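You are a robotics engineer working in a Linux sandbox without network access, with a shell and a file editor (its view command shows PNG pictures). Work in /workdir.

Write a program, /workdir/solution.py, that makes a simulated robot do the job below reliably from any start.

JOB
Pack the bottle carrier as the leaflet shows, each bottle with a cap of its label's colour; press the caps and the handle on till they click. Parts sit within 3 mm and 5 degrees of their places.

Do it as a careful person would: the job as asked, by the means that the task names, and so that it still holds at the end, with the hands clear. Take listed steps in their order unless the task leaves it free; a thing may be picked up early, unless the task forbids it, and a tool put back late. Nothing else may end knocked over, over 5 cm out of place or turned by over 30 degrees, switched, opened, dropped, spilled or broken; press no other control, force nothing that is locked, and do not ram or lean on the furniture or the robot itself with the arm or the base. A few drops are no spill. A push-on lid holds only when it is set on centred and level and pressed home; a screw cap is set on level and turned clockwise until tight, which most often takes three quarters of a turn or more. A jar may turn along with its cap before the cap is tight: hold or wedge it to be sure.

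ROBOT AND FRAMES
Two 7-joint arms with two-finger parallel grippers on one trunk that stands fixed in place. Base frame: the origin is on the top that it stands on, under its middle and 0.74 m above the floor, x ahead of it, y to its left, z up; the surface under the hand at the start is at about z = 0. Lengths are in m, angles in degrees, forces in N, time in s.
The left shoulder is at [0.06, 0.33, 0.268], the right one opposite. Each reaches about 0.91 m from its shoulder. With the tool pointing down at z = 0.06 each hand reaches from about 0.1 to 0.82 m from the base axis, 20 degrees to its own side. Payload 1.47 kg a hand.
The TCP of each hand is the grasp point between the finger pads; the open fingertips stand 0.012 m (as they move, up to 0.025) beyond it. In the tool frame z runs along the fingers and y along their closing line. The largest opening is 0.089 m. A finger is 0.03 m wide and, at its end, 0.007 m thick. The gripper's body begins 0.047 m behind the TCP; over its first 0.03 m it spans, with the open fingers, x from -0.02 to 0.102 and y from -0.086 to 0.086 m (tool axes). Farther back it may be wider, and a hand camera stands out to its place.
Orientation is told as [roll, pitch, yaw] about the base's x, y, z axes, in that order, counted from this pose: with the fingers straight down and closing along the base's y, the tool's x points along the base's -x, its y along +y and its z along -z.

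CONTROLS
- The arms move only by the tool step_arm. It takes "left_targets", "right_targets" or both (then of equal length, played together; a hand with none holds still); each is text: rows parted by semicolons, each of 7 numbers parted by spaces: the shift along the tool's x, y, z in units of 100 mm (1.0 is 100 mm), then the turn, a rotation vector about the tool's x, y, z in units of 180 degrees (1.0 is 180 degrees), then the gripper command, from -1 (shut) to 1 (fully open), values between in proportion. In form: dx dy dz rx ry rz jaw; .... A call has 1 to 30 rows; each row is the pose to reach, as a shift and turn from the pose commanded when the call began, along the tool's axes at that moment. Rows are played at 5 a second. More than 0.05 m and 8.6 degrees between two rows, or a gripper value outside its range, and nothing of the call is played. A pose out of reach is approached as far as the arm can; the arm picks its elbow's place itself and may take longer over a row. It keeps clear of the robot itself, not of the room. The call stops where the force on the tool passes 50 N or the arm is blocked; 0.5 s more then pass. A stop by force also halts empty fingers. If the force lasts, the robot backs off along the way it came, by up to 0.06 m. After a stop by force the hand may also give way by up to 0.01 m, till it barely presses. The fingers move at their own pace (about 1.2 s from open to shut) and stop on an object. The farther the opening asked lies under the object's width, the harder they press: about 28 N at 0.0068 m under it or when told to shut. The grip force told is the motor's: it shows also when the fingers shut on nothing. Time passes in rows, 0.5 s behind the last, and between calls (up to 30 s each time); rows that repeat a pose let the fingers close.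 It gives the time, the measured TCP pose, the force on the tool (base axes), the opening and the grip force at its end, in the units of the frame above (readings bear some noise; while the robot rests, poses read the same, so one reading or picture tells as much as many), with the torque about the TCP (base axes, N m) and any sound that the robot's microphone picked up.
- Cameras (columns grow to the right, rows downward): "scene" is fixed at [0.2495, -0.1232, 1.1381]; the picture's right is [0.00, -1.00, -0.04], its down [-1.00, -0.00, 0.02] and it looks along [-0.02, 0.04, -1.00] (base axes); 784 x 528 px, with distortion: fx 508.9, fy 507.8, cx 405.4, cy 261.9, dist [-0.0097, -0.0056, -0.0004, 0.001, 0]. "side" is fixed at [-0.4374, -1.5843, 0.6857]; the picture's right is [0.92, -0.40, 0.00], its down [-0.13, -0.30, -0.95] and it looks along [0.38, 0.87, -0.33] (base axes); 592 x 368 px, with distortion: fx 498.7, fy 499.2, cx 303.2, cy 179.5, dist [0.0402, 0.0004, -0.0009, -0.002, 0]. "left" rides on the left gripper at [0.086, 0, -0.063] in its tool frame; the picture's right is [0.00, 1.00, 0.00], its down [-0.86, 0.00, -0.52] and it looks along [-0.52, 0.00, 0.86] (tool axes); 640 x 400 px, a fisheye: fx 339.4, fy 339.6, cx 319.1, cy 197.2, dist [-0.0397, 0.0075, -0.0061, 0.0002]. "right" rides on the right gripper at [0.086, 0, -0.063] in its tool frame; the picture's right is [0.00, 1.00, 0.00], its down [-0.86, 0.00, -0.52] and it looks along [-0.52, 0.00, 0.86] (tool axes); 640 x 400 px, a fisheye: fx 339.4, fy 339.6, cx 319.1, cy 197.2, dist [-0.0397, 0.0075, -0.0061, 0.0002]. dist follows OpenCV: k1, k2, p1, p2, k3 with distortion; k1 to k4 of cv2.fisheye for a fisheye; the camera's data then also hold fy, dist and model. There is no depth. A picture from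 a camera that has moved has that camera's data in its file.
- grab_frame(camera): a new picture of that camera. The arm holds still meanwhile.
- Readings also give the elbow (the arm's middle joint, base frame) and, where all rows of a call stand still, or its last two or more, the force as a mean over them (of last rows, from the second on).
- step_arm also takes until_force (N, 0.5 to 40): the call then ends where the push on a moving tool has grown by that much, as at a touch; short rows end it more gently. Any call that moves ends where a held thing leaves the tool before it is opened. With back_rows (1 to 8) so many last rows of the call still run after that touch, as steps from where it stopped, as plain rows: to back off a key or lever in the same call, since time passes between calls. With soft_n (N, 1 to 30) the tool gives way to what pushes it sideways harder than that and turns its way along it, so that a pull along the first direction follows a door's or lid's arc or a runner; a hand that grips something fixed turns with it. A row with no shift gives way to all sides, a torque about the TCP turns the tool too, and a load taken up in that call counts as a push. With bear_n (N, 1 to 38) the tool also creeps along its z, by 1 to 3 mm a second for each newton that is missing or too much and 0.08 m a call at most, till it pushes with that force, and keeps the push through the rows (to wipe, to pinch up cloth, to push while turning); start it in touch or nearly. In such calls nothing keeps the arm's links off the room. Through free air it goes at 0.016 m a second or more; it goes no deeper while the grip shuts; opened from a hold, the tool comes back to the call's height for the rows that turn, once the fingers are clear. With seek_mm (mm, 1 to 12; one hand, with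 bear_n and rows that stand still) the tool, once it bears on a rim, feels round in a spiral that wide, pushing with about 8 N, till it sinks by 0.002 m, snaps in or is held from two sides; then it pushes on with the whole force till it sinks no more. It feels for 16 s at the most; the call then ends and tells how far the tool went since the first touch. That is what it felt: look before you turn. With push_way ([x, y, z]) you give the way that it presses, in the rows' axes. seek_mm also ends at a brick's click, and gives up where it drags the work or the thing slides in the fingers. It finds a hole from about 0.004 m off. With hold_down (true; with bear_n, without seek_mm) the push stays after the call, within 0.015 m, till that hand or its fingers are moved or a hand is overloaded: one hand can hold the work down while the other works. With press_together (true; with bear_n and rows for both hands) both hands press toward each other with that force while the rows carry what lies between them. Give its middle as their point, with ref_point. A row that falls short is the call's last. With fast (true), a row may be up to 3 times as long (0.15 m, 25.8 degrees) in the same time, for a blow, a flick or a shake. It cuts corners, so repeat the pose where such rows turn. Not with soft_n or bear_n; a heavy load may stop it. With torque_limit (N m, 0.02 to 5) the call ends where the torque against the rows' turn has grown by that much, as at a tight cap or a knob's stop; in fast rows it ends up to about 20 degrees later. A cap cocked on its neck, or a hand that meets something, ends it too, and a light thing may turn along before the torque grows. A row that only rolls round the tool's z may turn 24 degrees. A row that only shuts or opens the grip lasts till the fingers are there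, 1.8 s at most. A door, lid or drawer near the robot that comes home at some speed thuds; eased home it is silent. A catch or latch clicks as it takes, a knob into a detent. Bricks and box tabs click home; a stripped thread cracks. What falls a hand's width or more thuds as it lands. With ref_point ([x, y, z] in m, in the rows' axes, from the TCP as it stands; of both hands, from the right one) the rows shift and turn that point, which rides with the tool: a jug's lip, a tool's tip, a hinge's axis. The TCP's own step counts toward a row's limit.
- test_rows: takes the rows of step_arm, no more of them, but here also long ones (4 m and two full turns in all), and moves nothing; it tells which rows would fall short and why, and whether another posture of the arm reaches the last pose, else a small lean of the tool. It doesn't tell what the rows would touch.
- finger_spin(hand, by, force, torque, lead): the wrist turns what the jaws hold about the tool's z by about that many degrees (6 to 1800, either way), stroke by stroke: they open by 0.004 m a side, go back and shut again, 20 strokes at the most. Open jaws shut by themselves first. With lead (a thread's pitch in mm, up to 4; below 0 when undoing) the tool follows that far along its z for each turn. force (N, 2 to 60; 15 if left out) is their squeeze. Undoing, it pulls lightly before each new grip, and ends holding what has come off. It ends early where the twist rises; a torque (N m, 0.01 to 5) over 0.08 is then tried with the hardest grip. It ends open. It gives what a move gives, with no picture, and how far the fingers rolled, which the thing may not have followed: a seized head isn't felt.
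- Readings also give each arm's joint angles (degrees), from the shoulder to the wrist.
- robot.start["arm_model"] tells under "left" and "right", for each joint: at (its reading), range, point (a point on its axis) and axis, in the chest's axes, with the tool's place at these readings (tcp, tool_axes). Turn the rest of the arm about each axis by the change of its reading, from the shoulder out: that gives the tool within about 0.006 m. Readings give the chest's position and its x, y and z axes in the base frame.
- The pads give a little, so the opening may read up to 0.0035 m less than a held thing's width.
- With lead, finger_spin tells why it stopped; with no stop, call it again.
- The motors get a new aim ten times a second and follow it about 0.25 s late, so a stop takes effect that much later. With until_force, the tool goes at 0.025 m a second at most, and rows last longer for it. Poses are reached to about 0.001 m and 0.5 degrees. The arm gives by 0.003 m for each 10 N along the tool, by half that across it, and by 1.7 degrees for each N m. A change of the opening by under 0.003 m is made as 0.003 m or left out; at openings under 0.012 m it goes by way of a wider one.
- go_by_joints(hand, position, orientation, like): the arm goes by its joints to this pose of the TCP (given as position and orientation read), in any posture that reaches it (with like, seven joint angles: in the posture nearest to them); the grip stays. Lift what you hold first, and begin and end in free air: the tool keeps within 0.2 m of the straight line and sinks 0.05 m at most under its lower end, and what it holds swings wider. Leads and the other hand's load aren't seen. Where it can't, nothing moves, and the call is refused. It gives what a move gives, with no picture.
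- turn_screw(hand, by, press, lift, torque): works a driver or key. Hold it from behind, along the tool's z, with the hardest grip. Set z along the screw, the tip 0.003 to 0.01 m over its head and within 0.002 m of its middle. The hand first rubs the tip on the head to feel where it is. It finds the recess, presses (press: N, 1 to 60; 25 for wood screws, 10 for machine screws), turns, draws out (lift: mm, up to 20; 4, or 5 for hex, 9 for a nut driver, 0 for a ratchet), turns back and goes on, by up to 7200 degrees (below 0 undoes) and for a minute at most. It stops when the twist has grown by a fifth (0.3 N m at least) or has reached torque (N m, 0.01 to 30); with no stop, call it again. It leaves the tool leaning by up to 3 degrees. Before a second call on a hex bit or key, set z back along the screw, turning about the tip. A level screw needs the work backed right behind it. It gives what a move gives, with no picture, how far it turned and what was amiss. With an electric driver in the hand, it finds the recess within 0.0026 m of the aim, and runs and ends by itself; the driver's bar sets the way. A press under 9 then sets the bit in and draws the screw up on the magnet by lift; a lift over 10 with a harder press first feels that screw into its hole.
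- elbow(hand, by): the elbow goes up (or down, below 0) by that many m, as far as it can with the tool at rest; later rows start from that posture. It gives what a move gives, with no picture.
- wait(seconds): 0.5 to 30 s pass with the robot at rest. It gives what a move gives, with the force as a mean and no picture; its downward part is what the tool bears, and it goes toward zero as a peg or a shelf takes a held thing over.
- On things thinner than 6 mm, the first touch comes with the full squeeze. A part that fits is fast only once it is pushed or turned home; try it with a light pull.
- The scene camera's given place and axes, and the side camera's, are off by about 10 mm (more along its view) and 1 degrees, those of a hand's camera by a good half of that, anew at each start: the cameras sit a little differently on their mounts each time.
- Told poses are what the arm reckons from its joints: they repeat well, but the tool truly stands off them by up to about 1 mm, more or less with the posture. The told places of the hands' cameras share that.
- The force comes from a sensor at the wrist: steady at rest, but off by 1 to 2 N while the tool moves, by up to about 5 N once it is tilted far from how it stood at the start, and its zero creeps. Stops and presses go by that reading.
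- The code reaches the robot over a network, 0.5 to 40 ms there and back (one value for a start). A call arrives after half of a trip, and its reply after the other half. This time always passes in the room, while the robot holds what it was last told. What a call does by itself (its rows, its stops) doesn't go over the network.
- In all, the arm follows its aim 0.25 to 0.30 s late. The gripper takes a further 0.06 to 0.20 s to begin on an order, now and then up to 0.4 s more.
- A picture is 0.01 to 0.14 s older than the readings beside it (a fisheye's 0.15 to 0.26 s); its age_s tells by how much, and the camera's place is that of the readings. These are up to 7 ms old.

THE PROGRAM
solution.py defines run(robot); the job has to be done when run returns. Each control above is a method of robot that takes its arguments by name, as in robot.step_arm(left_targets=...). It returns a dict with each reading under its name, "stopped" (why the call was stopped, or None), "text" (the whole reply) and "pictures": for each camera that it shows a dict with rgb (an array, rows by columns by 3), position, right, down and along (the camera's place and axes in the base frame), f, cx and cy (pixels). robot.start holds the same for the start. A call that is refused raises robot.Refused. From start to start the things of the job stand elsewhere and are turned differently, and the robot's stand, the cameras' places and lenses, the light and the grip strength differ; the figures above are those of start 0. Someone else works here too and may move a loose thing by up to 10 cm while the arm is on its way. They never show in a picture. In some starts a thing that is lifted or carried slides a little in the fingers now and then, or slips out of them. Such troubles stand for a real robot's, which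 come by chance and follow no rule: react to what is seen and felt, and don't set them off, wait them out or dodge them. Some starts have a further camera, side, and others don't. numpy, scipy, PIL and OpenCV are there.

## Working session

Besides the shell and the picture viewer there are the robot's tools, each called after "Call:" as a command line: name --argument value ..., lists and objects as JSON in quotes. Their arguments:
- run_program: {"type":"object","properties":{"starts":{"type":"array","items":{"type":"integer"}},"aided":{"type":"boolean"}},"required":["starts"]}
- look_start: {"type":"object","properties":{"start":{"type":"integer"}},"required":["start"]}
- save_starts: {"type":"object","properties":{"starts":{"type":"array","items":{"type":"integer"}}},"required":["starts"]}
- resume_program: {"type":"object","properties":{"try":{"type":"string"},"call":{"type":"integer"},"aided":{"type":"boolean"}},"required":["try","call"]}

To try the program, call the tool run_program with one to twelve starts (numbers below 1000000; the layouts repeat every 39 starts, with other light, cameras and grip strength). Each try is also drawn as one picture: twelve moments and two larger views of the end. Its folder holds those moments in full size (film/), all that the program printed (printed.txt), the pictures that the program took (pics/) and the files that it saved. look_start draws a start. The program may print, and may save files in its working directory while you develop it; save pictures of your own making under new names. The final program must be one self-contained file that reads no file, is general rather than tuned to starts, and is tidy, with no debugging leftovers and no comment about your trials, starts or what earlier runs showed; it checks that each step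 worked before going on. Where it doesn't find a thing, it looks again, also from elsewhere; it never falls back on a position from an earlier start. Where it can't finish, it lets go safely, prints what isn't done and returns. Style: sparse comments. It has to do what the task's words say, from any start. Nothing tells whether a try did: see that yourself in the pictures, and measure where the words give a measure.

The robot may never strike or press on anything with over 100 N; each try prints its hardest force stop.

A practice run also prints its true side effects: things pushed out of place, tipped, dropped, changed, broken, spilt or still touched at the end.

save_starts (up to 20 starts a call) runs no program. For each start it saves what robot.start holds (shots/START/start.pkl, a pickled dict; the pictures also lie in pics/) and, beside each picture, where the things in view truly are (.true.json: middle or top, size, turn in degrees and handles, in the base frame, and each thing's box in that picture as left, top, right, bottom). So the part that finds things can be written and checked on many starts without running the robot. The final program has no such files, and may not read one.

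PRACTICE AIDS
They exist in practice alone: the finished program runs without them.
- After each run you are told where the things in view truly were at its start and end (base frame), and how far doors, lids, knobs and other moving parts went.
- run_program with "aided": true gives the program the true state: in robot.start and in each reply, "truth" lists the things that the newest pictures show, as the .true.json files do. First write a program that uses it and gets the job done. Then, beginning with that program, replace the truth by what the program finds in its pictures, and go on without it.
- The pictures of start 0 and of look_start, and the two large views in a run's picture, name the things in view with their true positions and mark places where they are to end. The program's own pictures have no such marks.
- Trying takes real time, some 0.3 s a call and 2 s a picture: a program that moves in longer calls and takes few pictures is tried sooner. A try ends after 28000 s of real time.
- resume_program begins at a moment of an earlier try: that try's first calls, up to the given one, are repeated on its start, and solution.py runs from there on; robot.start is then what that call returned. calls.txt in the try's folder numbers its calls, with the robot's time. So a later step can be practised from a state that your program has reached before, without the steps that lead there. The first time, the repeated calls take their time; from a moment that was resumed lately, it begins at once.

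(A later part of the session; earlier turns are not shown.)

```bash
cd /workdir; cat src/g_arm.py src/h_world.py
```

```text
# ---------------------------------------------------------------- moving an arm

DETOURS = ((0.7, 0.25), (0.7, 0.3), (0.5, 0.25), (0.6, 0.33), (0.4, 0.25), (0.45, 0.4), (0.3, 0.25), (0.3, 0.42),
           (0.3, 0.54), (0.2, 0.6))  # greatest radius and least height of a swing round the shoulder


def straight(A, B, step=0.04):
    far, turned = apart(A, B)
    n = int(max(1, np.ceil(far / step), np.ceil(turned / 7.5)))
    return [blend(A, B, (i + 1) / n) for i in range(n)]


class Trouble(Exception):
    """A step did not go as planned."""


class Arm:
    def __init__(self, robot, hand):
        self.robot, self.hand, self.reply = robot, hand, robot.start
        self.aim, self.opening = self.pose, self.gap
        self.mount = Guess(np.eye(4), (0.004, 0.004, 0.009, 0.5, 0.5, 0.5))
        self.load = self.sighting = self.way = self.other = None
        self.parked = False
        self.snaps = self.failures = 0
        self.sense = np.sign(np.array(robot.start["arm_model"][hand]["axis"])[:, 2])

    @property
    def pose(self):
        return read_pose(self.reply, self.hand)

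    @property
    def gap(self):
        return self.reply[self.hand + "_finger_gap"]

    @property
    def joints(self):
        return np.array(self.reply[self.hand + "_joint angles"])

    @property
    def wrench(self):
        return np.r_[self.reply[self.hand + "_wrist_force"], self.reply[self.hand + "_wrist_torque"]]

    @property
    def bearing(self):
        """Where the tool is aimed, with the wrist's turn counted on the side that its joint is on."""
        b = bearing(self.hand, self.aim)
        b[3] += 360 * np.round((self.sense[6] * self.joints[6] - b[3]) / 360)
        return b

    def call(self, control, **arguments):
        try:
            return getattr(self.robot, control)(**arguments)
        except self.robot.Refused as refusal:
            raise Trouble(f"{control} was refused: {refusal}")

    def rows(self, path):
        jaw = np.clip(self.opening / 0.0444 - 1, -1, 1)
        moves = [to_vec(inv(self.aim) @ T) for T in path]
        for last, v in zip(moves, moves[1:]):
            if np.linalg.norm(v[3:] - last[3:]) > np.pi:  # past half a turn, keep turning the same way
                v[3:] -= 2 * np.pi * unit(v[3:])
        text = "; ".join(" ".join(f"{x:.5f}" for x in (*v[:3] * 10, *v[3:] / np.pi, jaw)) for v in moves)
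        return {self.hand + "_targets": text}

    def play(self, path, **options):
        """Runs along the poses; tells whether a touch ended it."""
        self.parked = False
        for first in range(0, len(path), 30):
            part = path[first:first + 30]
            self.reply = self.call("step_arm", **self.rows(part), **options)
            self.snaps += any(sound in str(self.reply.get("heard")) for sound in ("snap", "click"))
            stopped = self.reply["stopped"]
            if stopped and "row's line" in stopped:
                ends = [self.aim] + part
                line = [blend(A, B, s) for A, B in zip(ends, ends[1:]) for s in np.linspace(0, 1, 81)]
                self.aim = min(line, key=lambda T, p=self.pose[:3, 3]: np.linalg.norm(T[:3, 3] - p))
                return True
            if stopped:
                self.aim = self.pose
                raise Trouble(f"the {self.hand} arm stopped: {stopped}")
            self.aim = part[-1]
        return False

    def line(self, T, step=0.04, **options):
        return self.play(straight(self.aim, T, step), **options)

    def arrive(self):
        """In free air the hand has to be where it is aimed."""
        wanted = self.aim
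        for _ in range(2):
            far, turned = apart(self.pose, wanted)
            if far < 0.003 and turned < 1.5:
                return
            self.aim = self.pose
            self.line(wanted)
        if apart(self.pose, wanted)[0] > 0.003 or apart(self.pose, wanted)[1] > 1.5:
            self.aim = self.pose
            raise Trouble(f"the {self.hand} hand fell short")

    def move(self, T):
        self.line(T)
        self.arrive()

    def feel(self, T, force, step=0.04):
        """Turns to T where it is, then goes there gently; tells whether it touched on the way."""
        turned = pose(self.aim[:3, 3], T[:3, :3])
        if apart(self.aim, turned)[1] > 0.3:
            self.line(turned)
        self.aim = turned
        return self.line(T, step, until_force=force)

    def lower(self, T):
        if self.feel(T, 6):
            raise Trouble(f"the {self.hand} hand met something on its way down")
        self.arrive()

    def grip(self, opening):
        self.opening = opening
        self.play([self.aim])

    def look(self):
        self.reply = self.call("wait", seconds=0.5)  # a picture is older than its readings
        picture = self.call("grab_frame", camera=self.hand)["pictures"][self.hand]
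        self.shot = Shot(picture, self.mount, self.hand, self.pose, self.gap)
        return self.shot

    def preview(self, T):
        """The camera as it would stand with the tool at T."""
        shot = copy.copy(self.shot)
        shot.base, shot.gap, shot.error = T, self.gap, Guess(np.eye(4), (0,) * 6)
        return shot

    def holds(self, width):
        return max(width - 0.004, 0.002) < self.gap < width + 0.004

    def off_other(self, path):
        """How far the arm stays from the other one."""
        return spacing(np.concatenate([bones(self.hand, T) for T in path]), bones(self.other.hand, self.other.aim))

    def can_play(self, path):
        if self.off_other(path[-2:]) < APART:
            return False
        keep = np.unique(np.linspace(len(path) - 1, 0, min(len(path), 30)).round().astype(int))
        return "fall short" not in self.call("test_rows", **self.rows([path[i] for i in keep]))["text"]

    def route(self, T, room):
        """Poses that lead round the shoulder to T, clear of everything; None if there is no such way."""
        a, b = self.bearing, bearing(self.hand, T)
        plans = [[a, b]] if min(a[0], b[0]) > 0.26 or np.abs(a - b)[[1, 3]].max() < 15 else []
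        pairs = sorted(itertools.product(DETOURS, repeat=2), key=lambda pair: pair[0] != pair[1])
        for pair, lean in itertools.product(pairs, (1, 0)):
            via = [(min(max(p[0], 0.28), far), p[1], max(min(a[2], b[2]), high), p[3], lean * p[4])
                   for p, (far, high) in zip((a, b), pair)]
            plans.append([a, *np.array(via), b])
        ends = room.free([self.aim, T], self.gap, self.load)
        margin, gap = min(0.015, ends - 0.2 * abs(ends)), min(APART, 0.95 * self.off_other([self.aim]))
        off_wall = min(0.04, room.off_wall(self.aim), room.off_wall(T)) - 0.01
        for knots in plans:
            path = straight(self.aim, at_bearing(self.hand, *a))[:-1]
            for p, q in zip(knots, knots[1:]):
                d = np.abs(q - p)
                length = np.linalg.norm([d[0], np.radians(d[1]) * max(p[0], q[0]), d[2]])
                n = int(np.ceil(max(length / 0.04, np.hypot((q - p)[[1, 3]].sum(), d[4]) / 7.5, d[3] / 12)))
                path += [at_bearing(self.hand, *(p + (q - p) * (i + 1) / n)) for i in range(n)]
            path = path[:-1] + straight(at_bearing(self.hand, *b), T)
            spans = [np.linalg.norm(limbs(self.hand, P)[0]) for P in path]
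            if max(spans) > max(0.643, spans[0]) or self.off_other(path) < gap or min(map(room.off_wall, path)) < off_wall:
                continue
            if room.free(path, self.gap, self.load) >= margin:
                return path
        return None

    def travel(self, path, room):
        """Follows a route. The elbow drifts sideways in a swing, so it is raised again, more often near the wall."""
        swing = 15 if min(map(room.off_wall, path)) < 0.12 else 50
        start = self.bearing[1]
        for _, leg in itertools.groupby(path, lambda T: abs(bearing(self.hand, T)[1] - start) // swing):
            self.play(list(leg))
            if np.linalg.norm(self.reply[self.hand + "_elbow"] - bones(self.hand, self.aim)[1]) > 0.04 + 0.001 * swing:
                self.reply = self.call("elbow", hand=self.hand, by=0.3)
        self.arrive()

    def untwist(self, room):
        """Passing a straight shoulder or wrist can leave the arm in a mirrored posture with little range; undoes that."""
        if np.abs(self.joints[[2, 4]]).max() < 95:
            return

        def cost(azimuth):
            T = at_bearing(self.hand, 0.36, azimuth, 0.42)
            return abs(azimuth - self.bearing[1]) / 200 + ramp(room.off_wall(T), 0.15, -0.05) + ramp(self.off_other([T]), 0.3, 0.1)

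        azimuth = min(range(-90, 91, 15), key=cost)
        T = at_bearing(self.hand, 0.36, azimuth, 0.42)
        self.line(shift(z=max(0.38 - self.aim[2, 3], 0)) @ self.aim)
        self.reply = self.call("go_by_joints", hand=self.hand, position=T[:3, 3].tolist(), orientation=angles_of(T),
                               like=[float(self.sense[0] * azimuth), -25, 0, 110, 0, 80, 0])
        self.aim = T
        self.arrive()

    def back_out(self):
        """Leaves the work by the way it came."""
        if self.way:
            (top, low), self.way = self.way, None
            rise = top[2, 3] - self.aim[2, 3]
            if rise > 0.002:
                self.move(shift(*(top - low)[:3, 3] * rise / (top - low)[2, 3]) @ self.aim)


# ---------------------------------------------------------------- what is where

class World:
    def __init__(self):
        self.things = []
        self.packed = []
        self.slots = list(RACK)
        self.wall = shift(y=9)
        self.upset = False  # whether anything has fallen
        self.due = {("carrier", None): 1, ("rack", None): 1, ("long", None): 1, ("short", None): 2,
                    **{(kind, colour): 2 for kind in ("bottle", "cap") for colour in COLOURS}, ("handle", None): 1}

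    def all(self, kind, colour=None):
        return [t for t in self.things if (t.kind, t.colour) == (kind, colour)]

    def one(self, kind):
        if not self.all(kind):
            raise Trouble(f"the {kind} is not to be seen")
        return self.all(kind)[0]

    def model(self, kind, colour):
        thing = Thing(kind, colour, parts=rack_shape(self.slots) if kind == "rack" else None)
        thing.packed = self.packed if kind == "carrier" else []
        return thing

    def dividers(self):
        return [Thing(kind, T=rack.T @ shift(0, y, FLOOR)) for rack in self.all("rack") for kind, y in self.slots]

    def supply(self, kind, colour=None):
        return self.all(kind, colour) + [t for t in self.dividers() if t.kind == kind]

    def around(self, shot, load=None, but=None):
        """Everything that may hide a thing in this picture."""
        hand = [fingers_in(shot)] + ([load] if load else []) if shot.hand else []
        return hand + [part for t in self.things if t is not but for part in [t] + t.contents]

    def beside(self, thing):
        """Every single part but that one."""
        things = [part for t in self.things if t.kind != "rack" for part in [t] + t.contents] + self.dividers()
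        things += [Thing("rack", T=rack.T, parts=rack_shape()) for rack in self.all("rack")]
        return [t for t in things if not thing or t.kind != thing.kind or apart(t.T, thing.T)[0] > 0.015]

    def room(self, hand, but=None):
        return Room(hand, self.beside(but), self.wall)

    def source_of(self, part):
        """The known thing that a part is, or the rack that it stands in."""
        if part.kind in HALF and abs(part.T[2, 3] - FLOOR) < 0.002:
            return next(iter(self.all("rack")), None)
        return min(self.all(part.kind, part.colour), key=lambda t: apart(t.T, part.T)[0], default=None)

    def lift(self, part):
        source = self.source_of(part)
        self.due[part.kind, part.colour] -= 1
        if source.kind == "rack":
            self.set_slot(min(self.slots, key=lambda slot: abs(slot[1] - (inv(source.T) @ part.T)[1, 3])), False)
        else:
            self.forget(source)

    def leave(self, part, T=None):
        """Notes that a part is out of the hand again: set down at T, or fallen."""
        self.due[part.kind, part.colour] += 1
        self.upset = True
        if T is not None:
            self.things.append(Thing(part.kind, part.colour, T))

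    def follow(self, shot, thing, load=None):
        """Brings a known thing's place up to date; tells whether it is there."""
        others, trial = self.around(shot, load, thing), thing.at(thing.T)
        twins = [t for t in others if t.kind == thing.kind]
        found = [trial] if settle(shot, trial, others) > 0.2 and not overlaps(trial, twins) else []
        sure = thing.kind == "carrier" or (thing.colour and not self.upset and trial.merit > 0.35)
        seen, _, match = sight_of(shot, trial, others)
        plain = seen > 0.9 and from_above(shot, trial.middle)
        if (plain and not (found and sure)) or (not found and match < 0.7):  # long edges also fit where a thing is off along them
            trial.merit += 0.05
            near = thing.middle, np.ptp(thing.cloud, axis=0).max() / 2 + 0.05
            found += find(shot, thing, others, near, 1, self.upset, 0.22)
        if found:
            self.put(thing, max(found, key=lambda t: t.merit).T)
        return bool(found)

    @staticmethod
    def put(thing, T):
        if thing.kind == "carrier":
            T = min(copies("carrier", T), key=lambda C: apart(C, thing.T)[1])
        thing.place.T = T

    def see(self, shot, load=None):
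        """Follows the things in plain view, forgets those that are gone, and looks for those that are missing."""
        eye, confirmed = shot.camera[:3, 3], []
        if self.upset and shot.hand:
            self.see_slots(shot, load)
        for thing in list(self.things):
            seen, bare, _ = sight_of(shot, thing, self.around(shot, load, thing))
            if thing.kind == "leaflet" or not shot.hand or seen < 0.35 or np.linalg.norm(thing.T[:3, 3] - eye) > 0.6:
                continue
            if self.follow(shot, thing, load):
                confirmed.append(thing)
            elif bare > 0.65 and seen > 0.6:
                self.forget(thing)
        self.see_leaflet(shot, load)
        near = eye, 0.62 if shot.hand else np.inf
        for (kind, colour), due in self.due.items():
            missing = due - len(self.all(kind, colour)) - sum(slot[0] == kind for slot in self.slots)
            if missing > 0:
                found = find(shot, self.model(kind, colour), self.around(shot, load), near, missing, self.upset)
                confirmed += [self.add(thing) for thing in found]
        return confirmed

    def see_slots(self, shot, load):
        """Tells from their overhanging ends which dividers stand in the rack."""
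        for rack, slot in itertools.product(self.all("rack"), RACK):
            ends = [(s * x, slot[1], 0.062) for s in (-1, 1) for x in np.linspace(0.02, HALF[slot[0]] - 0.004, 12)]
            X = apply(rack.seen_from(shot), ends)
            rest = Thing("rack", T=rack.T, parts=rack_shape([other for other in RACK if other != slot]))
            X = X[shot.inside(shot.pixel(X)) & ~in_the_way(shot, self.around(shot, load, rack) + [rest], 9 * X)]
            if len(X) > 7 and np.linalg.norm(X[0]) < 0.45:
                self.set_slot(slot, sample(shot.looks["wood"], shot.pixel(X)).mean() > 0.3)

    def set_slot(self, slot, filled):
        if filled != (slot in self.slots):
            self.slots = [other for other in self.slots if other != slot] + [slot] * bool(filled)
            self.things = [self.model("rack", None).at(t.T) if t.kind == "rack" else t for t in self.things]

    def see_leaflet(self, shot, load):
        """Keeps the best sighting of the leaflet, which also tells where the wall behind it is."""
        known = next(iter(self.all("leaflet")), None)
        if known and known.merit > 0.38:
            return
        for leaflet in find(shot, Thing("leaflet"), self.around(shot, load, known), (0, np.inf)):
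            wall = leaflet.T @ inv(LEAN) @ shift(y=0.22)
            ahead = -apply(inv(wall), list(SHOULDER.values()))[:, 1].max()
            leaflet.merit = leaflet.merit if shot.hand else min(leaflet.merit, 0.37)
            if ahead > 0.05 and (not known or leaflet.merit > known.merit):
                self.things = [t for t in self.things if t is not known] + [leaflet]
                self.wall = wall @ shift(y=max(0, 0.16 - ahead))

    def add(self, thing):
        if thing.kind == "carrier" and self.packed:
            T, thing = thing.T, self.last_carrier
            self.put(thing, T)
        self.things.append(thing)
        return thing

    def forget(self, thing):
        if thing in self.things:
            self.things.remove(thing)
        if thing.kind == "carrier":
            self.last_carrier = thing
```

```bash
cd /workdir; cat src/i_survey.py src/j_hands.py
```

```text
# ---------------------------------------------------------------- looking round

IDLE = ((0.4, 0.36, 0), (0.3, 0.57, 0), (0.2, 0.6, -25))  # radius, height and pitch of an idle hand


def seat_camera(shot):
    """Finds how a hand's camera sits from the outline of the fingers."""
    tried = []
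    for offset in [side + z * EZ for z in (0, 0.014, -0.012) for side in [0 * EZ, *0.007 * circle(6)]]:
        shot.mount.T = shift(*offset)
        tried.append((fit([(shot, fingers_in(shot), [])], [shot.mount], (20, 10, 5, 2.5))[0][0], shot.mount.T))
        if tried[-1][0] > 0.75:
            break
    shot.mount.T = max(tried, key=lambda t: t[0])[1]


def viewpoints(point, height):
    """Tool poses from whose camera, at that height, the point is in plain view; each with its pitch."""
    for yaw, pitch in itertools.product(range(0, 360, 20), (0, 20, 35)):
        R = (turn(EZ, yaw) @ FLIP @ turn(EY, pitch))[:3, :3]
        ray = R @ (-0.34, 0, 0.94)
        yield pose(point + ray * (height - point[2]) / ray[2] - R @ LENS[:3, 3], R), pitch


def colour_order(shot, leaflet, others):
    """The colours of the leaflet's view from above, left to right; None unless they are plain to see."""
    sheet = leaflet.at(leaflet.T)
    if settle(shot, sheet, others) < 0.2:
        return None
    spots = np.array([[(x, y, 0) + 0.005 * d for y in (0.026, 0.07) for d in circle(4)] for x in (0.077, 0.107, 0.137)])
    uv = shot.project(apply(sheet.T, spots))
    votes = np.array([(sample(shot.looks[colour], uv) * shot.inside(uv)).mean(1) for colour in COLOURS])
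    order = tuple(COLOURS[i] for i in votes.argmax(0))
    return order if len(set(order)) == 3 and votes.max(0).min() > 0.7 else None


class Survey:
    """The two arms and what they know of the table."""

    def __init__(self, robot):
        self.robot, self.world = robot, World()
        self.arms = {hand: Arm(robot, hand) for hand in HANDS}
        self.arms["left"].other, self.arms["right"].other = self.arms["right"], self.arms["left"]
        self.order = None
        self.checked = []

    def look(self, arm):
        shot = arm.look()
        self.checked += self.world.see(shot, arm.load)
        for leaflet in self.world.all("leaflet"):
            self.order = self.order or colour_order(shot, leaflet, [fingers_in(shot)])
        return shot

    def look_from_above(self):
        picture = self.arms["left"].call("grab_frame", camera="scene")["pictures"]["scene"]
        self.overview = Shot(picture, Guess(np.eye(4), (0,) * 6))
        self.world.see(self.overview)

    def park(self, arm, work=()):
        """Takes an arm aside, well away from these poses of the other one."""
        busy = np.concatenate([bones(arm.other.hand, T) for T in (arm.other.aim, *work)])
        if arm.parked and spacing(bones(arm.hand, arm.aim), busy) > 0.3:
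            return
        arm.back_out()
        room, side, spots = self.world.room(arm.hand), np.sign(SHOULDER[arm.hand][1]), []
        arm.untwist(room)
        for (r, z, pitch), azimuth in itertools.product(IDLE, range(-90, 120, 20)):
            T = at_bearing(arm.hand, r, side * azimuth, z, 0, arm.bearing[4] if arm.load else pitch)
            space, off_wall = spacing(bones(arm.hand, T), busy), room.off_wall(T)
            if space > APART + 0.02 and off_wall > 0:
                spots.append((abs(azimuth - 70) / 200 + 4 * z + 3 * (ramp(space, 0.35, 0.1) + ramp(off_wall, 0.08, -0.04)), T))
        for _, T in cheapest(spots, lambda T: 0 if room.free([T], arm.gap, arm.load) > 0.02 else np.inf):
            if apart(T, arm.aim)[0] < 0.01:
                break
            if (path := arm.route(T, room)) and arm.can_play(path):
                arm.travel(path, room)
                break
        else:
            return
        arm.parked = True

    def plan(self, arm, room, T, beyond=()):
        """A route to T from which the arm can go on to the poses beyond, with the other one out of the way; or None."""
        self.park(arm.other, [T, *beyond])
        arm.untwist(room)
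        path = arm.route(T, room)
        return path if path and arm.can_play(path + [*beyond]) else None

    def view(self, point, height, hands=HANDS, wrist=None):
        """Takes a hand's camera to where it sees the point; gives the picture, or None."""
        rooms = {hand: self.world.room(hand) for hand in hands}
        options = [(rooms[hand].strain(T) + pitch / 25 + 0.5 * self.arms[hand].parked
                    + (0 if wrist is None else abs(bearing(hand, T)[3] - wrist) / 15), (self.arms[hand], T))
                   for hand in hands for T, pitch in viewpoints(point, height)]
        clear = cheapest(options, lambda o: 0 if rooms[o[0].hand].free([o[1]], o[0].gap, o[0].load) > 0.02 else np.inf)
        for _, (arm, T) in itertools.islice(clear, 4):
            if path := self.plan(arm, rooms[arm.hand], T):
                arm.travel(path, rooms[arm.hand])
                return self.look(arm)
        return None

    def calibrate(self, arm):
        """Refines how the camera sits, from pictures of the carrier and the fingers taken from several sides."""
        shots = []
        for wrist, height, opening in 2 * ((-100, 0.36, 0.0888), (-30, 0.29, 0.0888), (40, 0.36, 0.03), (110, 0.29, 0.06)):
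            carrier, arm.opening = self.need("carrier")[0], opening
            before, self.checked = carrier.T, [t for t in self.checked if t is not carrier]
            shot = self.view(apply(carrier.T, (0, 0, 0.05)), height, [arm.hand], wrist)
            if apart(carrier.T, before)[0] > 0.015:
                shots = []
            if shot and carrier in self.checked:
                shots.append(shot)
            if len(shots) == 4:
                break
        if len(shots) > 1:
            views = [(shot, carrier, self.world.around(shot, but=carrier)) for shot in shots]
            views += [(shot, fingers_in(shot), []) for shot in shots]
            free = [arm.mount, resting(carrier, up=0.0007)]
            fit(views, free, (12, 7, 4))
            fit(views, free + [shot.error for shot in shots], (3, 2.5))
            carrier.place.T = planar(*carrier.T[:2, 3], yaw_of(carrier.T))

    def search(self, kind, colour, count):
        """Looks all over the table till so many things of a kind are known."""
        def short():
            return len(self.world.supply(kind, colour)) < count

        if short():
            for arm in self.arms.values():
                self.park(arm)
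            self.look_from_above()
        for r, azimuth, hand in itertools.product((0.3, 0.62), (-45, 10, 65, -100), HANDS):
            if short():
                self.view(at_bearing(hand, r, azimuth * np.sign(SHOULDER[hand][1]), 0)[:3, 3], 0.42, [hand])

    def need(self, kind, colour=None):
        self.search(kind, colour, 1)
        if not self.world.supply(kind, colour):
            raise Trouble(f"no {Thing(kind, colour)} was found")
        return self.world.supply(kind, colour)

    def prepare(self):
        for arm in self.arms.values():
            seat_camera(arm.look())
            self.look(arm)
        self.look_from_above()
        for arm in self.arms.values():
            self.park(arm)
        self.look_from_above()
        self.need("leaflet")
        for arm in self.arms.values():
            self.calibrate(arm)
            for thing in list(self.world.things):
                nearest = min(HANDS, key=lambda hand: bearing(hand, thing.T)[0])
                if nearest == arm.hand and thing not in self.checked and thing.kind != "leaflet":
                    self.view(thing.T[:3, 3], 0.42)
        leaflet = self.world.one("leaflet")
        if not self.order:
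            self.view(apply(leaflet.T, (0.1, 0.05, 0)), 0.4)
        carrier = self.need("carrier")[0]
        carrier.place.T = max(copies("carrier", carrier.T), key=lambda T: T[:3, 0] @ leaflet.T[:3, 0])


# ---------------------------------------------------------------- picking parts up and setting them down

CAP_SEAT, HANDLE_SEAT = 0.1024, 0.1677
LET_GO = {"long": 0.036, "short": 0.005}  # how far above its seat a divider is released


def measure(shot, thing, others, side, degrees):
    """The place of a thing in a close picture, which has to show it about where it is expected."""
    trial = thing.at(thing.T)
    share, length = fit([(shot, trial, others)], [resting(trial, side, degrees, 0.0006, 0.05)], (10, 5, 2.5))[0]
    if share < 0.25 or length < 15:
        raise Trouble(f"the {thing} is not where it was")
    return trial.T


def pads_on(load):
    """Where the fingers press on their load, in its frame."""
    return shift(*apply(inv(load.T), (0, 0, tip(load.width) - 0.01)))


class Hands(Survey):
    def ways_to_seat(self, room, kind, seat, G):
        low = shift(z=LET_GO.get(kind, 0)) @ seat
        ways = [way_down(F @ G, OVER - low[2, 3]) for F in copies(kind, low)]
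        return room.visits(ways, GRIP[kind].width + 0.008 * (kind not in HALF))

    def choose_hold(self, things, step, direct):
        """Yields an arm, a part, a hold and the way to it; if direct, such that the part can go to its seat."""
        kind, seat, ways = step.kind, self.world.one("carrier").T @ step.T, {}
        room, holds = functools.cache(self.world.room), {t: list(holds_for(kind, t.tipped)) for t in things}

        @functools.cache
        def putting(hand, i):
            G = list(holds_for(kind, 0))[i].G
            return next(self.ways_to_seat(room(hand), kind, seat, G), (np.inf,))[0]

        def taking(option):
            hand, thing, i = option
            onward, hold = putting(hand, i) if direct else 0, holds[thing][i]
            if not np.isfinite(onward):
                return np.inf
            found = room(hand, thing).visits([way_to_take(thing.at(F), hold.G) for F in copies(kind, thing.T)], hold.width + OPEN)
            cost, first = next(found, (np.inf, None))
            ways[option] = itertools.chain([first], (way for _, way in itertools.islice(found, 1)))
            return cost + onward

        options = [(hold.cost + 0.3 * arm.parked + arm.failures, (arm.hand, thing, i)) for arm in self.arms.values()
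                   for thing in things if not (direct and thing.tipped) for i, hold in enumerate(holds[thing])]
        for _, (hand, thing, i) in cheapest(options, taking):
            for way in ways[hand, thing, i]:
                yield self.arms[hand], thing, holds[thing][i], way, direct

    def go_over(self, step):
        """Brings a hand over a part for this step; gives the arm, the part, the hold and whether it is direct."""
        world = self.world
        for _ in range(5):
            self.need("carrier")
            things = self.need(step.kind, step.colour)
            choices = (itertools.islice(self.choose_hold(things, step, direct), 12) for direct in (True, False))
            for arm, thing, hold, way, direct in itertools.chain.from_iterable(choices):
                room, arm.opening = world.room(arm.hand), hold.width + OPEN
                if path := self.plan(arm, room, way[0], way[1:]):
                    break
            else:
                for thing in things:
                    world.forget(thing)
                raise Trouble(f"no hand can take the {step}")
            before, loose, self.checked = thing.at(way[1] @ inv(hold.G)), list(world.things), []
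            in_view = not thing.tipped and sight_of(arm.preview(way[0]), thing, [])[0] > 0.97
            if not in_view:
                self.view(thing.middle, 0.3, [arm.hand])
                if not (path := self.plan(arm, room, way[0], way[1:])):
                    continue
            arm.travel(path, room)
            if in_view:
                self.look(arm)
            source = thing if thing in loose else world.source_of(thing)
            if source not in self.checked:
                world.forget(source)
                continue
            poses = [F for t in world.supply(step.kind, step.colour) for F in copies(step.kind, t.T)]
            near = [F for F in poses if apart(F, before.T)[0] < 0.02 and apart(F, before.T)[1] < 20]
            if near:
                thing = thing.at(min(near, key=lambda F: apart(F, before.T)[1]))
                way = way_to_take(thing, hold.G)
                if next(world.room(arm.hand, thing).visits([way], arm.opening), None):
                    arm.way = way
                    return arm, thing, hold, direct
        raise Trouble(f"the {step} was not found where it was looked for")

    def take(self, step):
        """Lifts a part for this step; gives the arm and whether it can go straight on to the seat."""
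        world, kind = self.world, step.kind
        arm, thing, hold, direct = self.go_over(step)
        back = unit(arm.way[0][:3, 3] - arm.way[1][:3, 3])
        arm.move(arm.way[0])
        arm.lower(shift(*0.04 * back) @ arm.way[1])
        T = thing.T
        if not thing.tipped:
            shot = arm.look()
            others = world.beside(thing) + [fingers_in(shot)]
            T = measure(shot, thing, others, 0.003, 0 if thing.colour else 2)
            if kind in HALF:
                T = by_end(thing.at(T), sight_end(shot, thing.at(T), others))
        arm.move(shift(*0.025 * back) @ T @ hold.G)
        if thing.tipped and kind != "bottle" and arm.feel(shift(z=-0.001) @ T @ hold.G, 3, 0.005):
            arm.line(shift(z=0.0005) @ arm.pose)
        else:
            arm.lower(T @ hold.G)
        arm.grip(0)
        if not arm.holds(hold.width):
            arm.grip(hold.width + OPEN)
            world.forget(world.source_of(thing))
            raise Trouble(f"the fingers did not close on the {step}")
        held = from_vec(to_vec(inv(arm.pose) @ T @ hold.G) * (1, 0, 1, 0, 1, 0)) @ inv(hold.G)
        arm.load, arm.sighting = Thing(kind, step.colour, held, hand=arm.hand), None
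        arm.load.width, arm.load.was = hold.width, thing.tipped
        world.lift(thing)
        arm.back_out()
        self.check_grip(arm)
        return arm, direct

    @staticmethod
    def check_grip(arm):
        if not arm.holds(arm.load.width):
            raise Trouble(f"the {arm.load} left the fingers")

    def let_go(self, arm, wider=0.008):
        arm.grip(arm.load.width + wider)
        arm.load = None
        arm.back_out()

    def free_spots(self, room, size):
        """Yields (cost, spot) for places on the table with room for a part of that size."""
        spots = np.array(list(itertools.product(np.arange(0.15, 0.7, 0.035), np.arange(-0.7, 0.71, 0.035), [0])))
        on_top = table_in(self.overview)
        spots = spots[np.all([on_top(spots + d) for d in 0.12 * circle(8)], 0)]
        cloud = room.cloud[::5] * (1, 1, 0)
        space = np.array([spacing(cloud, spot) for spot in spots]) - size / 2
        costs = 4 * ramp(space, 0.1, 0.02) + 2 * np.linalg.norm(spots - (0.45, 0, 0), axis=1)
        return [(costs[i], spots[i]) for i in np.argsort(costs) if space[i] > 0.02][:40]

    def set_down(self, arm):
        """Sets the load on a free spot; one that had fallen a quarter turn nearer to standing, if the hand can."""
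        world, load, room = self.world, arm.load, self.world.room(arm.hand)
        for tipped in sorted({max(load.was - 1, 0), load.was}):
            rest = rests_of(load.kind)[tipped].T
            spots = self.free_spots(room, np.ptp(apply(rest, load.cloud), axis=0)[:2].max())
            ways = [way_down(planar(x, y, yaw) @ rest @ inv(load.T), OVER) for _, (x, y, _) in spots for yaw in range(0, 360, 30)]
            visits = room.visits(ways, load.width + OPEN, [cost for cost, _ in spots for _ in range(12)])
            for _, way in itertools.islice(visits, 10):
                if path := self.plan(arm, room, way[0], way[1:]):
                    arm.travel(path, room)
                    self.check_grip(arm)
                    arm.way = way
                    arm.look()  # dev
                    arm.feel(shift(z=0.012) @ way[1], 3) or arm.feel(shift(z=-0.004) @ way[1], 3, 0.002)
                    self.check_grip(arm)
                    world.leave(load, way[1] @ load.T)
                    return self.let_go(arm, OPEN)
        raise Trouble(f"there is no place to set the {load} down")

    def fetch(self, step):
        """Gives the arm that holds this step's part, ready for its seat; stands it up or moves it first if need be."""
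        for _ in range(7):
            arm, direct = self.take(step)
            if direct:
                return arm
            self.set_down(arm)
        raise Trouble(f"the {step} could not be taken in a way that suits its seat")
```

```bash
cd /workdir; cat src/k_job.py src/z_dev.py
```

```text
# ---------------------------------------------------------------- the job

ENTRY = {"long": RIM - FLOOR, "short": RIM - FLOOR, "bottle": RIM - FLOOR, "cap": 0.125 - CAP_SEAT,
         "handle": PEG - HANDLE_SEAT}  # how far above its seat a part first meets the carrier
NEAR_TRIES = 0.001 * np.array([(-1.2, 0), (-2.2, 0), (-1.7, 0.8), (-1.7, -0.8), (-4, 0), (-6, 0), (-8.5, 0)])
FAR_TRIES = 0.001 * np.array([(1.3, 0), (1.3, 1), (1.3, -1), (2.6, 0), (4, 0), (5.4, 0), (6.8, 0), (8.2, 0)])
SPIRAL = np.r_[[0 * EZ], 0.001 * circle(4), 0.002 * circle(8)]


def steps_for(order):
    """Each part with its seat in the carrier's frame, in the leaflet's order."""
    cells = [(colour, shift(CELL_X * (i - 1), y, FLOOR)) for i, colour in enumerate(order) for y in both(CELL_Y)]
    return ([Thing("long", T=shift(z=FLOOR))] + [Thing("short", T=planar(x, 0, 90, FLOOR)) for x in both(CELL_Y)]
            + [Thing("bottle", colour, T) for colour, T in cells]
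            + [Thing("cap", colour, T @ shift(z=CAP_SEAT)) for colour, T in cells]
            + [Thing("handle", T=shift(z=HANDLE_SEAT))])


class Stuck(Exception):
    """The job cannot go on."""


class Job(Hands):
    unsure = None  # the arm that has yet to press the last part home
    fell_at = None

    def check_load(self, arm, shot):
        """Measures how the part lies in the fingers, where it may have slid down."""
        self.check_grip(arm)
        load, tried = arm.load, []
        if load.kind in HALF:
            if (sighting := sight_end(shot, load, self.world.around(shot))) is not None:
                self.note("end", apply(inv(load.T), by_end(load, sighting)[:3, 3])[0], arm)  # dev
                arm.sighting, load.place.T = sighting, by_end(load, sighting)
            return
        for x, z in ((0, 0), (0, -0.005), (0, -0.01), (0.004, 0), (-0.004, 0), (-0.008, 0), (0.004, -0.005)):
            trial = load.at(load.T)
            trial.place.expect((0.003, 0.0004, 0.003, 0.3, 2, 0.1), pads_on(load))
            trial.place.T = load.T @ shift(x, 0, z)
            share, _ = fit([(shot, trial, self.world.around(shot))], [trial.place], (8, 4, 2.5))[0]
            tried.append((share - 2 * apart(trial.T, load.T)[0], trial))
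        share, best = max(tried, key=lambda t: t[0])
        if share > 0.3:
            arm.load = best
        return share  # dev

    def lookouts(self, arm, room, T):
        """Poses near T from which the hand's camera has the carrier in view past the load, the best first."""
        carrier, ahead = self.world.one("carrier"), np.cross(EZ, T[:3, 1])

        def worth(P):
            shot = arm.preview(P)
            others = self.world.around(shot, arm.load, carrier)
            seen = min(sight_of(shot, carrier, others)[0], len(outline_of(shot, carrier, others)[0]) / 400, 0.6)
            clear = np.isfinite(room.strain(P)) and room.free([P], arm.gap, arm.load) > 0.015
            if arm.load.kind in HALF:
                behind = 9 * end_line(shot, arm.load, np.linspace(-0.012, 0.012, 9))
                seen -= 0.25 * in_the_way(shot, self.world.around(shot)[1:], behind).any()
            return seen * clear - apart(P, T)[0]

        aside = {"handle": both(0.075), "long": both(0.075), "short": (0, *both(0.1))}.get(arm.load.kind, [0])
        offsets = itertools.product((0, -0.04, -0.08, -0.12, 0.04), aside, (0, 0.04))
        return sorted((shift(*(x * ahead + y * T[:3, 1] + z * EZ)) @ T for x, y, z in offsets), key=worth, reverse=True)

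    def go_to_seat(self, arm, step):
        """Brings the part close over its seat; gives the seat as the hand's camera measures it there."""
        world, kind = self.world, step.kind
        for _ in range(4):
            carrier = self.need("carrier")[0]
            room, before = world.room(arm.hand), carrier.T
            for _, way in itertools.islice(self.ways_to_seat(room, kind, before @ step.T, inv(arm.load.T)), 6):
                if path := self.plan(arm, room, self.lookouts(arm, room, way[0])[0], way):
                    break
            else:
                raise Trouble(f"the {step} cannot be brought to its seat")
            arm.travel(path, room)
            local = min(copies(kind, step.T), key=lambda F: apart(before @ F, way[1] @ arm.load.T)[1])
            shot = arm.look()
            self.check_load(arm, shot)
            if not world.follow(shot, carrier, arm.load):
                world.forget(carrier)
            elif apart(carrier.T, before)[0] < 0.012:
                break
        else:
            raise Trouble("the carrier was not found where it was looked for")
        over = shift(z=ENTRY[kind] + (0.014 if kind in ("bottle", "handle") else 0.022)) @ carrier.T @ local @ inv(arm.load.T)
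        arm.move(pose((*over[:2, 3], arm.aim[2, 3]), over[:3, :3]))
        arm.way = way
        arm.lower(over)
        shot = arm.look()
        self.check_load(arm, shot)
        C = measure(shot, carrier, world.around(shot, arm.load, carrier), 0.0012, 0.4)
        carrier.place.T = planar(*C[:2, 3], yaw_of(C))
        if kind == "cap":
            bottle = Thing("bottle", step.colour, C @ local @ shift(z=-CAP_SEAT), shape("bottle", step.colour)[-1:])
            return measure(shot, bottle, [fingers_in(shot), arm.load], 0.0015, 0) @ shift(z=CAP_SEAT)
        return C @ local

    def height(self, arm, seat, point=(0, 0, 0)):
        """How far a point of the load is above the level of its seat."""
        return apply(inv(seat) @ arm.pose @ arm.load.T, point)[2]

    def aim_load(self, arm, L, point):
        """Brings the load to the pose L, till that point of it is as near sideways as the arm gets."""
        T = L @ inv(arm.load.T)
        for _ in range(3):
            arm.line(T)
            miss = apply(inv(L) @ arm.pose @ arm.load.T, point) - point
            if abs(miss[1]) < 0.0003:
                break
            T = shift(*L[:3, 1] * -miss[1]) @ T

    def gauge_on_rim(self, arm, seat):
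        """Rests each end of a divider on the rim beside its groove, which shows how it hangs in the fingers."""
        kind, lows = arm.load.kind, []
        rim, held, span = seat @ shift(0, 0.02 if kind == "long" else 0.006, ENTRY[kind]), inv(arm.load.T), HALF[kind] - 0.009
        up = self.height(arm, rim)
        arm.line(rim @ shift(z=up) @ held)
        for end in (-1, 1):
            arm.line(rim @ shift(end * 0.009, 0, up) @ held)
            free = arm.wrench  # dev
            if not arm.feel(rim @ shift(end * 0.009, 0, -0.014) @ held, 2, 0.002):
                raise Trouble(f"the {arm.load} did not meet the rim")
            self.note("rim", end * 0.001, arm, seat, end * span * EX, free)  # dev
            lows.append(self.height(arm, rim, end * span * EX))
            up = self.height(arm, rim) + 0.007
            arm.line(rim @ shift(end * 0.009, 0, up) @ held)
        arm.line(rim @ shift(z=up) @ held)
        pads = pads_on(arm.load)
        slope = (lows[1] - lows[0]) / (2 * span)
        sunk = np.mean(lows) + slope * pads[0, 3]
        arm.load.place.T = arm.load.T @ pads @ shift(z=-sunk) @ turn(EY, np.degrees(slope)) @ inv(pads)
        arm.load.place.T = by_end(arm.load, arm.sighting)

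    def slot_in(self, arm, seat):
        """Sets one corner of a divider in its groove, then the other, and lowers it."""
        self.gauge_on_rim(arm, seat)
        kind, held = arm.load.kind, inv(arm.load.T)
        near, rim = HALF[kind] * EX, ENTRY[kind]
        tilt = np.degrees(0.0035 / HALF[kind])

        def corner_at(x, y, z, pitch, yaw=0.0):
            return seat @ shift(HALF[kind] + x, y, rim + z) @ turn(EZ, yaw) @ turn(EY, pitch) @ shift(-HALF[kind])

        def sinks(depth):
            free = arm.wrench
            arm.line(shift(z=-depth) @ arm.aim)
            self.note("peck", depth, arm, seat, near * (1 if depth < 0.0062 else -1), free)  # dev
            met = (arm.wrench - free)[2] > 1.8 or (arm.wrench - free)[3:] @ seat[:3, 1] > 0.16
            if met:
                arm.line(shift(z=depth) @ arm.aim)
            return not met

        for x, y in NEAR_TRIES:
            self.aim_load(arm, corner_at(x, y, 0.002, tilt), near)
            if sinks(0.006):
                break
        else:
            raise Trouble(f"the {arm.load} did not find its groove")
        y = apply(inv(seat) @ arm.pose @ arm.load.T, near)[1]
        for misses, (x, side) in enumerate(FAR_TRIES + (x, 0)):
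            yaw = np.degrees((y - side) / 2 / HALF[kind])
            arm.line(corner_at(x, y, -0.004, tilt, yaw) @ held)
            if sinks(0.0065):
                break
        else:
            raise Trouble(f"the {arm.load} did not find its second groove")
        free = arm.wrench
        arm.line(corner_at(x - 0.0004, y, -0.009, 0, yaw) @ held)
        self.note("level", 0, arm, seat, -near, free)  # dev
        if misses and (arm.wrench - free)[3:] @ seat[:3, 1] > 0.17:
            raise Trouble(f"the {arm.load} turned in the fingers")
        low = corner_at(x - 0.0004, y, LET_GO[kind] - rim, 0, yaw) @ held
        for wide in (0.0012, 0.0018, 0.0025, 0.0025):
            touched = arm.feel(low, 4, 0.003)
            self.note("down", wide, arm, seat, 0 * EX)  # dev
            if not touched or arm.pose[2, 3] < low[2, 3] + 0.004:
                return
            pressed = pose((*low[:2, 3], arm.pose[2, 3] - 0.004), low[:3, :3])
            arm.play([shift(*wide * d) @ pressed for d in circle(10)] + [pressed])
            self.note("wig", wide, arm, seat, 0 * EX)  # dev
        raise Trouble(f"the {arm.load} sticks")

    def push_in(self, arm, seat, tries):
        """Feels for the opening, and lowers the part till it rests within reach of its seat."""
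        kind, held = arm.load.kind, inv(arm.load.T)
        for offset in SPIRAL[:tries]:
            here = shift(*offset) @ seat
            arm.line(shift(z=ENTRY[kind] + 0.003) @ here @ held)
            free = arm.wrench  # dev
            if not arm.feel(shift(z=ENTRY[kind] - 0.007) @ here @ held, 3.5, 0.0015):
                arm.feel(shift(z=-0.003) @ here @ held, 5, 0.004)
            self.note("push", offset[0], arm, seat, 0 * EX, free)  # dev
            if self.height(arm, seat) < ENTRY[kind] / 2:
                return
            arm.line(pose((*arm.aim[:2, 3], (shift(z=ENTRY[kind] + 0.003) @ here @ held)[2, 3]), arm.aim[:3, :3]))
        raise Trouble(f"the {arm.load} did not go in")

    def note(self, *a): pass  # dev

    def press(self, arm, point, force):
        """Presses on a point of the carrier's frame with the fingertips; gives how far above it they stopped."""
        world = self.world
        at, room = apply(world.one("carrier").T, point), world.room(arm.hand)
        arm.opening, ways = 0.0, []
        for yaw, pitch in itertools.product(range(0, 360, 15), (0, -15, 15, 30)):
            T = planar(*at[:2], yaw, at[2] + 0.006) @ FLIP @ turn(EY, pitch) @ shift(-0.013 * np.sign(-pitch), 0, -tip(0))
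            ways.append(way_down(T, OVER - at[2] + 0.01))
        for _, way in itertools.islice(room.visits(ways, 0.0), 6):
            if path := self.plan(arm, room, way[0], way[1:]):
                break
        else:
            raise Trouble("the fingertips cannot get there")
        arm.travel(path, room)
        arm.grip(0)
        arm.way = way
        arm.feel(way[1], force, 0.01) or arm.feel(shift(z=-0.012 - 0.0007 * force) @ way[1], force, 0.0015)
        height = arm.pose[2, 3] - way[1][2, 3] + 0.006
        arm.back_out()
        return height

    def press_home(self, arm, step):
        """Presses on a part in its seat till it is home, as its height or its click tells."""
        kind, snaps = step.kind, arm.snaps
        top = apply(step.T, ({"long": 0.012, "short": 0.025}.get(kind, 0), 0, HEIGHT[kind]))
        for force in (38, 40, 40) if kind in ("cap", "handle") else (8, 15, 25):
            height = self.press(arm, top, force)
            self.note("height", height, arm)  # dev
            if arm.snaps > snaps or -0.001 < height < (0.0032 if kind == "cap" else 0.005):
                return True
            if height < 0:
                return False
        raise Stuck(f"the {step} stays {1000 * height:.0f} mm too high")

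    def pack(self, step, attempt):
        kind = step.kind
        arm = next((arm for arm in self.arms.values() if arm.load), None) or self.fetch(step)
        seat = self.go_to_seat(arm, step)
        snaps = arm.snaps
        if kind in HALF:
            self.slot_in(arm, seat)
        else:
            self.push_in(arm, seat, 13 if attempt else 5)
        if kind in ("cap", "handle") and arm.snaps == snaps:
            arm.feel(shift(z=-0.014) @ arm.aim, 17, 0.001)
        self.check_grip(arm)
        self.unsure = None if kind == "bottle" or (kind == "cap" and arm.snaps > snaps) else arm
        self.world.packed.append(step)
        self.let_go(arm)

    def recover(self, step):
        """After a mishap: backs the hands out, and notes a part that has left the fingers."""
        for arm in self.arms.values():
            if arm.load:
                arm.grip(0)
            if arm.load and not arm.holds(arm.load.width):
                self.fell_at, arm.load = (arm.pose @ arm.load.T)[:3, 3], None
                print(f"{step}: it fell")
                seats = [apply(carrier.T, step.T[:3, 3]) for carrier in self.world.all("carrier")]
                if any(np.linalg.norm((self.fell_at - seat)[:2]) < 0.012 for seat in seats):
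                    self.world.packed.append(step)
                    self.unsure = arm
                else:
                    self.world.leave(step)
            arm.back_out()

    def try_step(self, step, attempt):
        """Carries a step on from wherever it stands."""
        world = self.world
        if attempt:
            self.recover(step)
        for arm in self.arms.values():
            if arm.load and (arm.load.was or attempt % 3 == 0):
                arm.failures += 1.5
                self.set_down(arm)
        if step not in world.packed:
            if self.fell_at is not None:
                point, self.fell_at = self.fell_at * (1, 1, 0), None
                self.view(point, 0.4)
                self.search(step.kind, step.colour, world.due[step.kind, step.colour])
            self.pack(step, attempt)
        if self.unsure and not self.press_home(self.unsure, step):
            world.packed.remove(step)
            world.leave(step)
            self.fell_at = apply(world.one("carrier").T, step.T[:3, 3])
            raise Trouble("it is not in its seat")
        self.unsure = self.fell_at = None

    def do(self, step):
        for attempt in range(9):
            try:
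                return self.try_step(step, attempt)
            except Trouble as trouble:
                print(f"{step}: {trouble}")
        raise Stuck(f"the {step} could not be packed")

    def stand_clear(self):
        """Sets down whatever is still held and takes both arms aside."""
        for arm in self.arms.values():
            for action in (arm.back_out, lambda: arm.load and self.set_down(arm), lambda: self.park(arm)):
                try:
                    action()
                except Trouble as trouble:
                    print(trouble)

    def work(self):
        steps = steps_for(COLOURS)
        try:
            self.prepare()
            steps = steps_for(self.order or COLOURS)
            del steps[:len(self.world.packed)]  # dev
            while steps:
                self.do(steps[0])
                steps.pop(0)
        except (Trouble, Stuck) as trouble:
            print(f"Stopped: {trouble}")
        self.stand_clear()
        print("Not done: " + ", ".join(map(str, steps)) if steps else "The carrier is packed.")


def run(robot):
    Job(robot).work()


# ---- development only
import pickle, time, traceback, os
np.set_printoptions(suppress=True, precision=2, linewidth=220)
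DEV = dict(n=0, t=0, job=None, pics=0, cpu=time.process_time())
def pv(T): v = to_vec(T); return np.r_[v[:3] * 1e3, np.degrees(v[3:])].round(2)
_print = print
def say(*a): _print(f"[{DEV['n']} t{DEV['t']:.0f} p{DEV['pics']}]", *a, file=open('log.txt', 'a'), flush=True)
def print(*a, **k): say('!!', *a); _print(*[str(x)[:130] for x in a])
_call = Arm.call
def call(self, control, **k):
    r = _call(self, control, **k); DEV['n'] += 1; DEV['t'] = r.get('time', DEV['t'])
    if r.get('heard'): say('   heard', r['heard'])
    if control == 'test_rows' and 'short' in r['text']: say('   test_rows', r['text'][:150])
    if control == 'go_by_joints': say('   UNTWIST', self.hand, self.joints, r[self.hand + '_joint angles'], r['stopped'])
    if control == 'elbow': say('   elbow', self.hand, k['by'], r[self.hand + '_elbow'])
    if control == 'grab_frame': DEV['pics'] += 1; DEV['pic'] = r['pictures'][k['camera']]
    return r
Arm.call = call
_look = Arm.look
def look(self):
    s = _look(self); j = DEV['job']; s.n = DEV['pics']; w = j.world
    ok, jpg = cv2.imencode('.png', DEV['pic']['rgb'][..., ::-1])
    pickle.dump(dict(pic={**DEV['pic'], 'rgb': None}, png=jpg, hand=self.hand, tool=s.base, gap=s.gap, upset=w.upset, mount=self.mount.T, slots=list(w.slots), due=dict(w.due),
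                     things=[(t.kind, t.colour, t.T) for t in w.things], packed=[(t.kind, t.colour, t.T) for t in w.packed],
                     load=self.load and (self.load.kind, self.load.colour, self.load.T)), open(f"s{s.n:03d}.pkl", 'wb'))
    return s
Arm.look = look
def wrap(cls, name, show):
    f = getattr(cls, name) if cls else globals()[name]
    def g(*a, **k):
        r = f(*a, **k); m = show(r, *a)
        if m: say(name, *m)
        return r
    setattr(cls, name, g) if cls else globals().__setitem__(name, g)
def brief(t): return f"{(t.colour or '')[:1]}{t.kind[:3]}{'^' * t.tipped}({t.T[0,3]*1e3:.0f},{t.T[1,3]*1e3:.0f})"
_see = World.see
def see(self, shot, load=None):
    old = {id(t): (t, t.T) for t in self.things}; r = _see(self, shot, load)
    m = ['+' + brief(t) for t in self.things if id(t) not in old] + ['-' + brief(t) for t, _ in old.values() if t not in self.things]
    m += ['~' + brief(t) + '%.0f' % (1e3 * apart(t.T, T)[0]) for t, T in old.values() if apart(t.T, T)[0] > 0.008]
    if m: say('see', shot.hand, *m)
    return r
World.see = see
wrap(Survey, 'calibrate', lambda r, s, arm: (arm.hand, pv(arm.mount.T), pv(s.world.one('carrier').T)))
wrap(Survey, 'prepare', lambda r, s: (s.order, *[brief(t) for t in s.world.things]))
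wrap(Hands, 'go_over', lambda r, s, step: ('=====', str(step), r[0].hand, brief(r[1]), 'direct' if r[3] else 'INDIRECT', bearing(r[0].hand, r[0].way[1])))
wrap(Hands, 'set_down', lambda r, s, arm: (brief(s.world.things[-1]), arm.bearing))
wrap(Job, 'check_load', lambda r, s, arm, shot: r is not None and (round(r, 2), pv(arm.load.T @ FLIP), arm.gap))
wrap(Job, 'go_to_seat', lambda r, s, arm, step: (bearing(arm.hand, arm.aim),))
wrap(None, 'measure', lambda r, shot, thing, *a: (str(thing), pv(inv(thing.T) @ r)))
def note(self, what, x, arm, seat=None, point=None, free=None):
    if seat is None: return say('  ', what, round(x * 1e3, 1))
    w = arm.wrench - (0 if free is None else free); R = seat[:3, :3]
    say('  ', what, round(x * 1e3, 1), 'at', (apply(inv(seat) @ arm.pose @ arm.load.T, point) - point) * 1e3, 'rot', pv(inv(seat) @ arm.pose @ arm.load.T)[3:], 'F', w[:3] @ R, 'M', w[3:] @ R)
Job.note = note
wrap(Arm, 'grip', lambda r, s, o: (o, s.gap, s.reply[s.hand + '_finger_force']))
def plain(t): return t and (t.kind, t.colour, t.T, (getattr(t, 'width', 0), getattr(t, 'was', 0)))
def dump(j, i):
    w = j.world
    st = dict(upset=w.upset, fell_at=j.fell_at, order=j.order, slots=w.slots, wall=w.wall, due=w.due, things=[plain(t) for t in w.things], packed=[plain(t) for t in w.packed],
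              arms={h: {**{k: v for k, v in vars(a).items() if k not in ('robot', 'mount', 'load', 'reply', 'shot', 'other')}, 'reply': {k: v for k, v in a.reply.items() if k not in ('pictures',)}, 'mount': a.mount.T, 'load': plain(a.load)} for h, a in j.arms.items()})
    pickle.dump(st, open(f"state{DEV['n']}.pkl", 'wb'))
def restore(j, st):
    w = j.world; j.order = st['order']; w.slots = st['slots']; w.wall = st['wall']; w.due = st['due']; w.upset = st.get('upset', False); j.fell_at = st.get('fell_at')
    for k in HALF: w.due.setdefault((k, None), sum(s[0] == k for s in w.slots))
    w.packed += [Thing(k, c, T) for k, c, T, _ in st['packed']]; w.things = [w.model(k, c).at(T) for k, c, T, _ in st['things']]
    for t in w.things: t.merit = 1
    for h, a in j.arms.items():
        d = dict(st['arms'][h]); a.mount.T = d.pop('mount'); l = d.pop('load'); a.load = l and Thing(l[0], l[1], l[2], hand=h); vars(a).update(d)
        if 'wrist_sense' in d: a.sense = np.array([-1 if h == 'left' else 1] * 6 + [d['wrist_sense']])
        if l: a.load.width, a.load.was = l[3] if isinstance(l[3], tuple) else (GRIP[l[0]].width, 0)
    j.look_from_above()
    for a in j.arms.values(): a.look()
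_pack = Job.try_step
def pack(self, step, *a):
    if a[0] == 0: DEV['n0'] = DEV['n']
    if DEV['n'] - DEV['n0'] > 330: raise Stuck('dev limit')
    dump(self, 0); say('pack', str(step)); return _pack(self, step, *a)
Job.try_step = pack
STATE = None
_prepare = Survey.prepare
def prepare(self):
    if STATE is None: return _prepare(self)
    import base64; restore(self, pickle.loads(base64.b64decode(STATE)))
Survey.prepare = prepare
_init = Survey.__init__
def init(self, robot):
    if STATE is not None:
        import base64; st = pickle.loads(base64.b64decode(STATE))
        robot.start = {**st['arms']['left']['reply'], **robot.start, 'arm_model': {h: {'axis': [[0, 0, 1]] * 7} for h in HANDS}}
    _init(self, robot); DEV['job'] = self
Survey.__init__ = init
_run = run
def run(robot):
    try: _run(robot)
    except Exception as e: say(traceback.format_exc()); _print('CRASH', repr(e)[:150])
    say('end cpu', round(time.process_time() - DEV['cpu']))
_slot = World.set_slot
def set_slot(self, slot, filled):
    if filled != (slot in self.slots): say('slot', slot, filled)
    _slot(self, slot, filled)
World.set_slot = set_slot
DROPS = {}
_check = Hands.check_grip
def check_grip(arm):
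    _check(arm)
    j = DEV['job']; key = len(j.world.packed)
    if DROPS.get(key):
        x, y, z, pitch = DROPS[key].pop(0)
        if x is None:
            arm.line(shift(z=z - arm.aim[2, 3]) @ arm.aim @ turn(EY, pitch)); arm.grip(0.03); arm.call('wait', seconds=2); arm.grip(0); say('DEV DROP'); _check(arm)
        T = planar(x, y, 0, z) @ turn(EZ, bearing(arm.hand, shift(x, y))[1]) @ FLIP @ turn(EY, arm.bearing[4] + pitch)
        room = j.world.room(arm.hand); arm.travel(j.plan(arm, room, T), room); arm.grip(0.08); arm.call('wait', seconds=2); arm.grip(0); say('DEV DROP'); _check(arm)
Hands.check_grip = staticmethod(check_grip)
```

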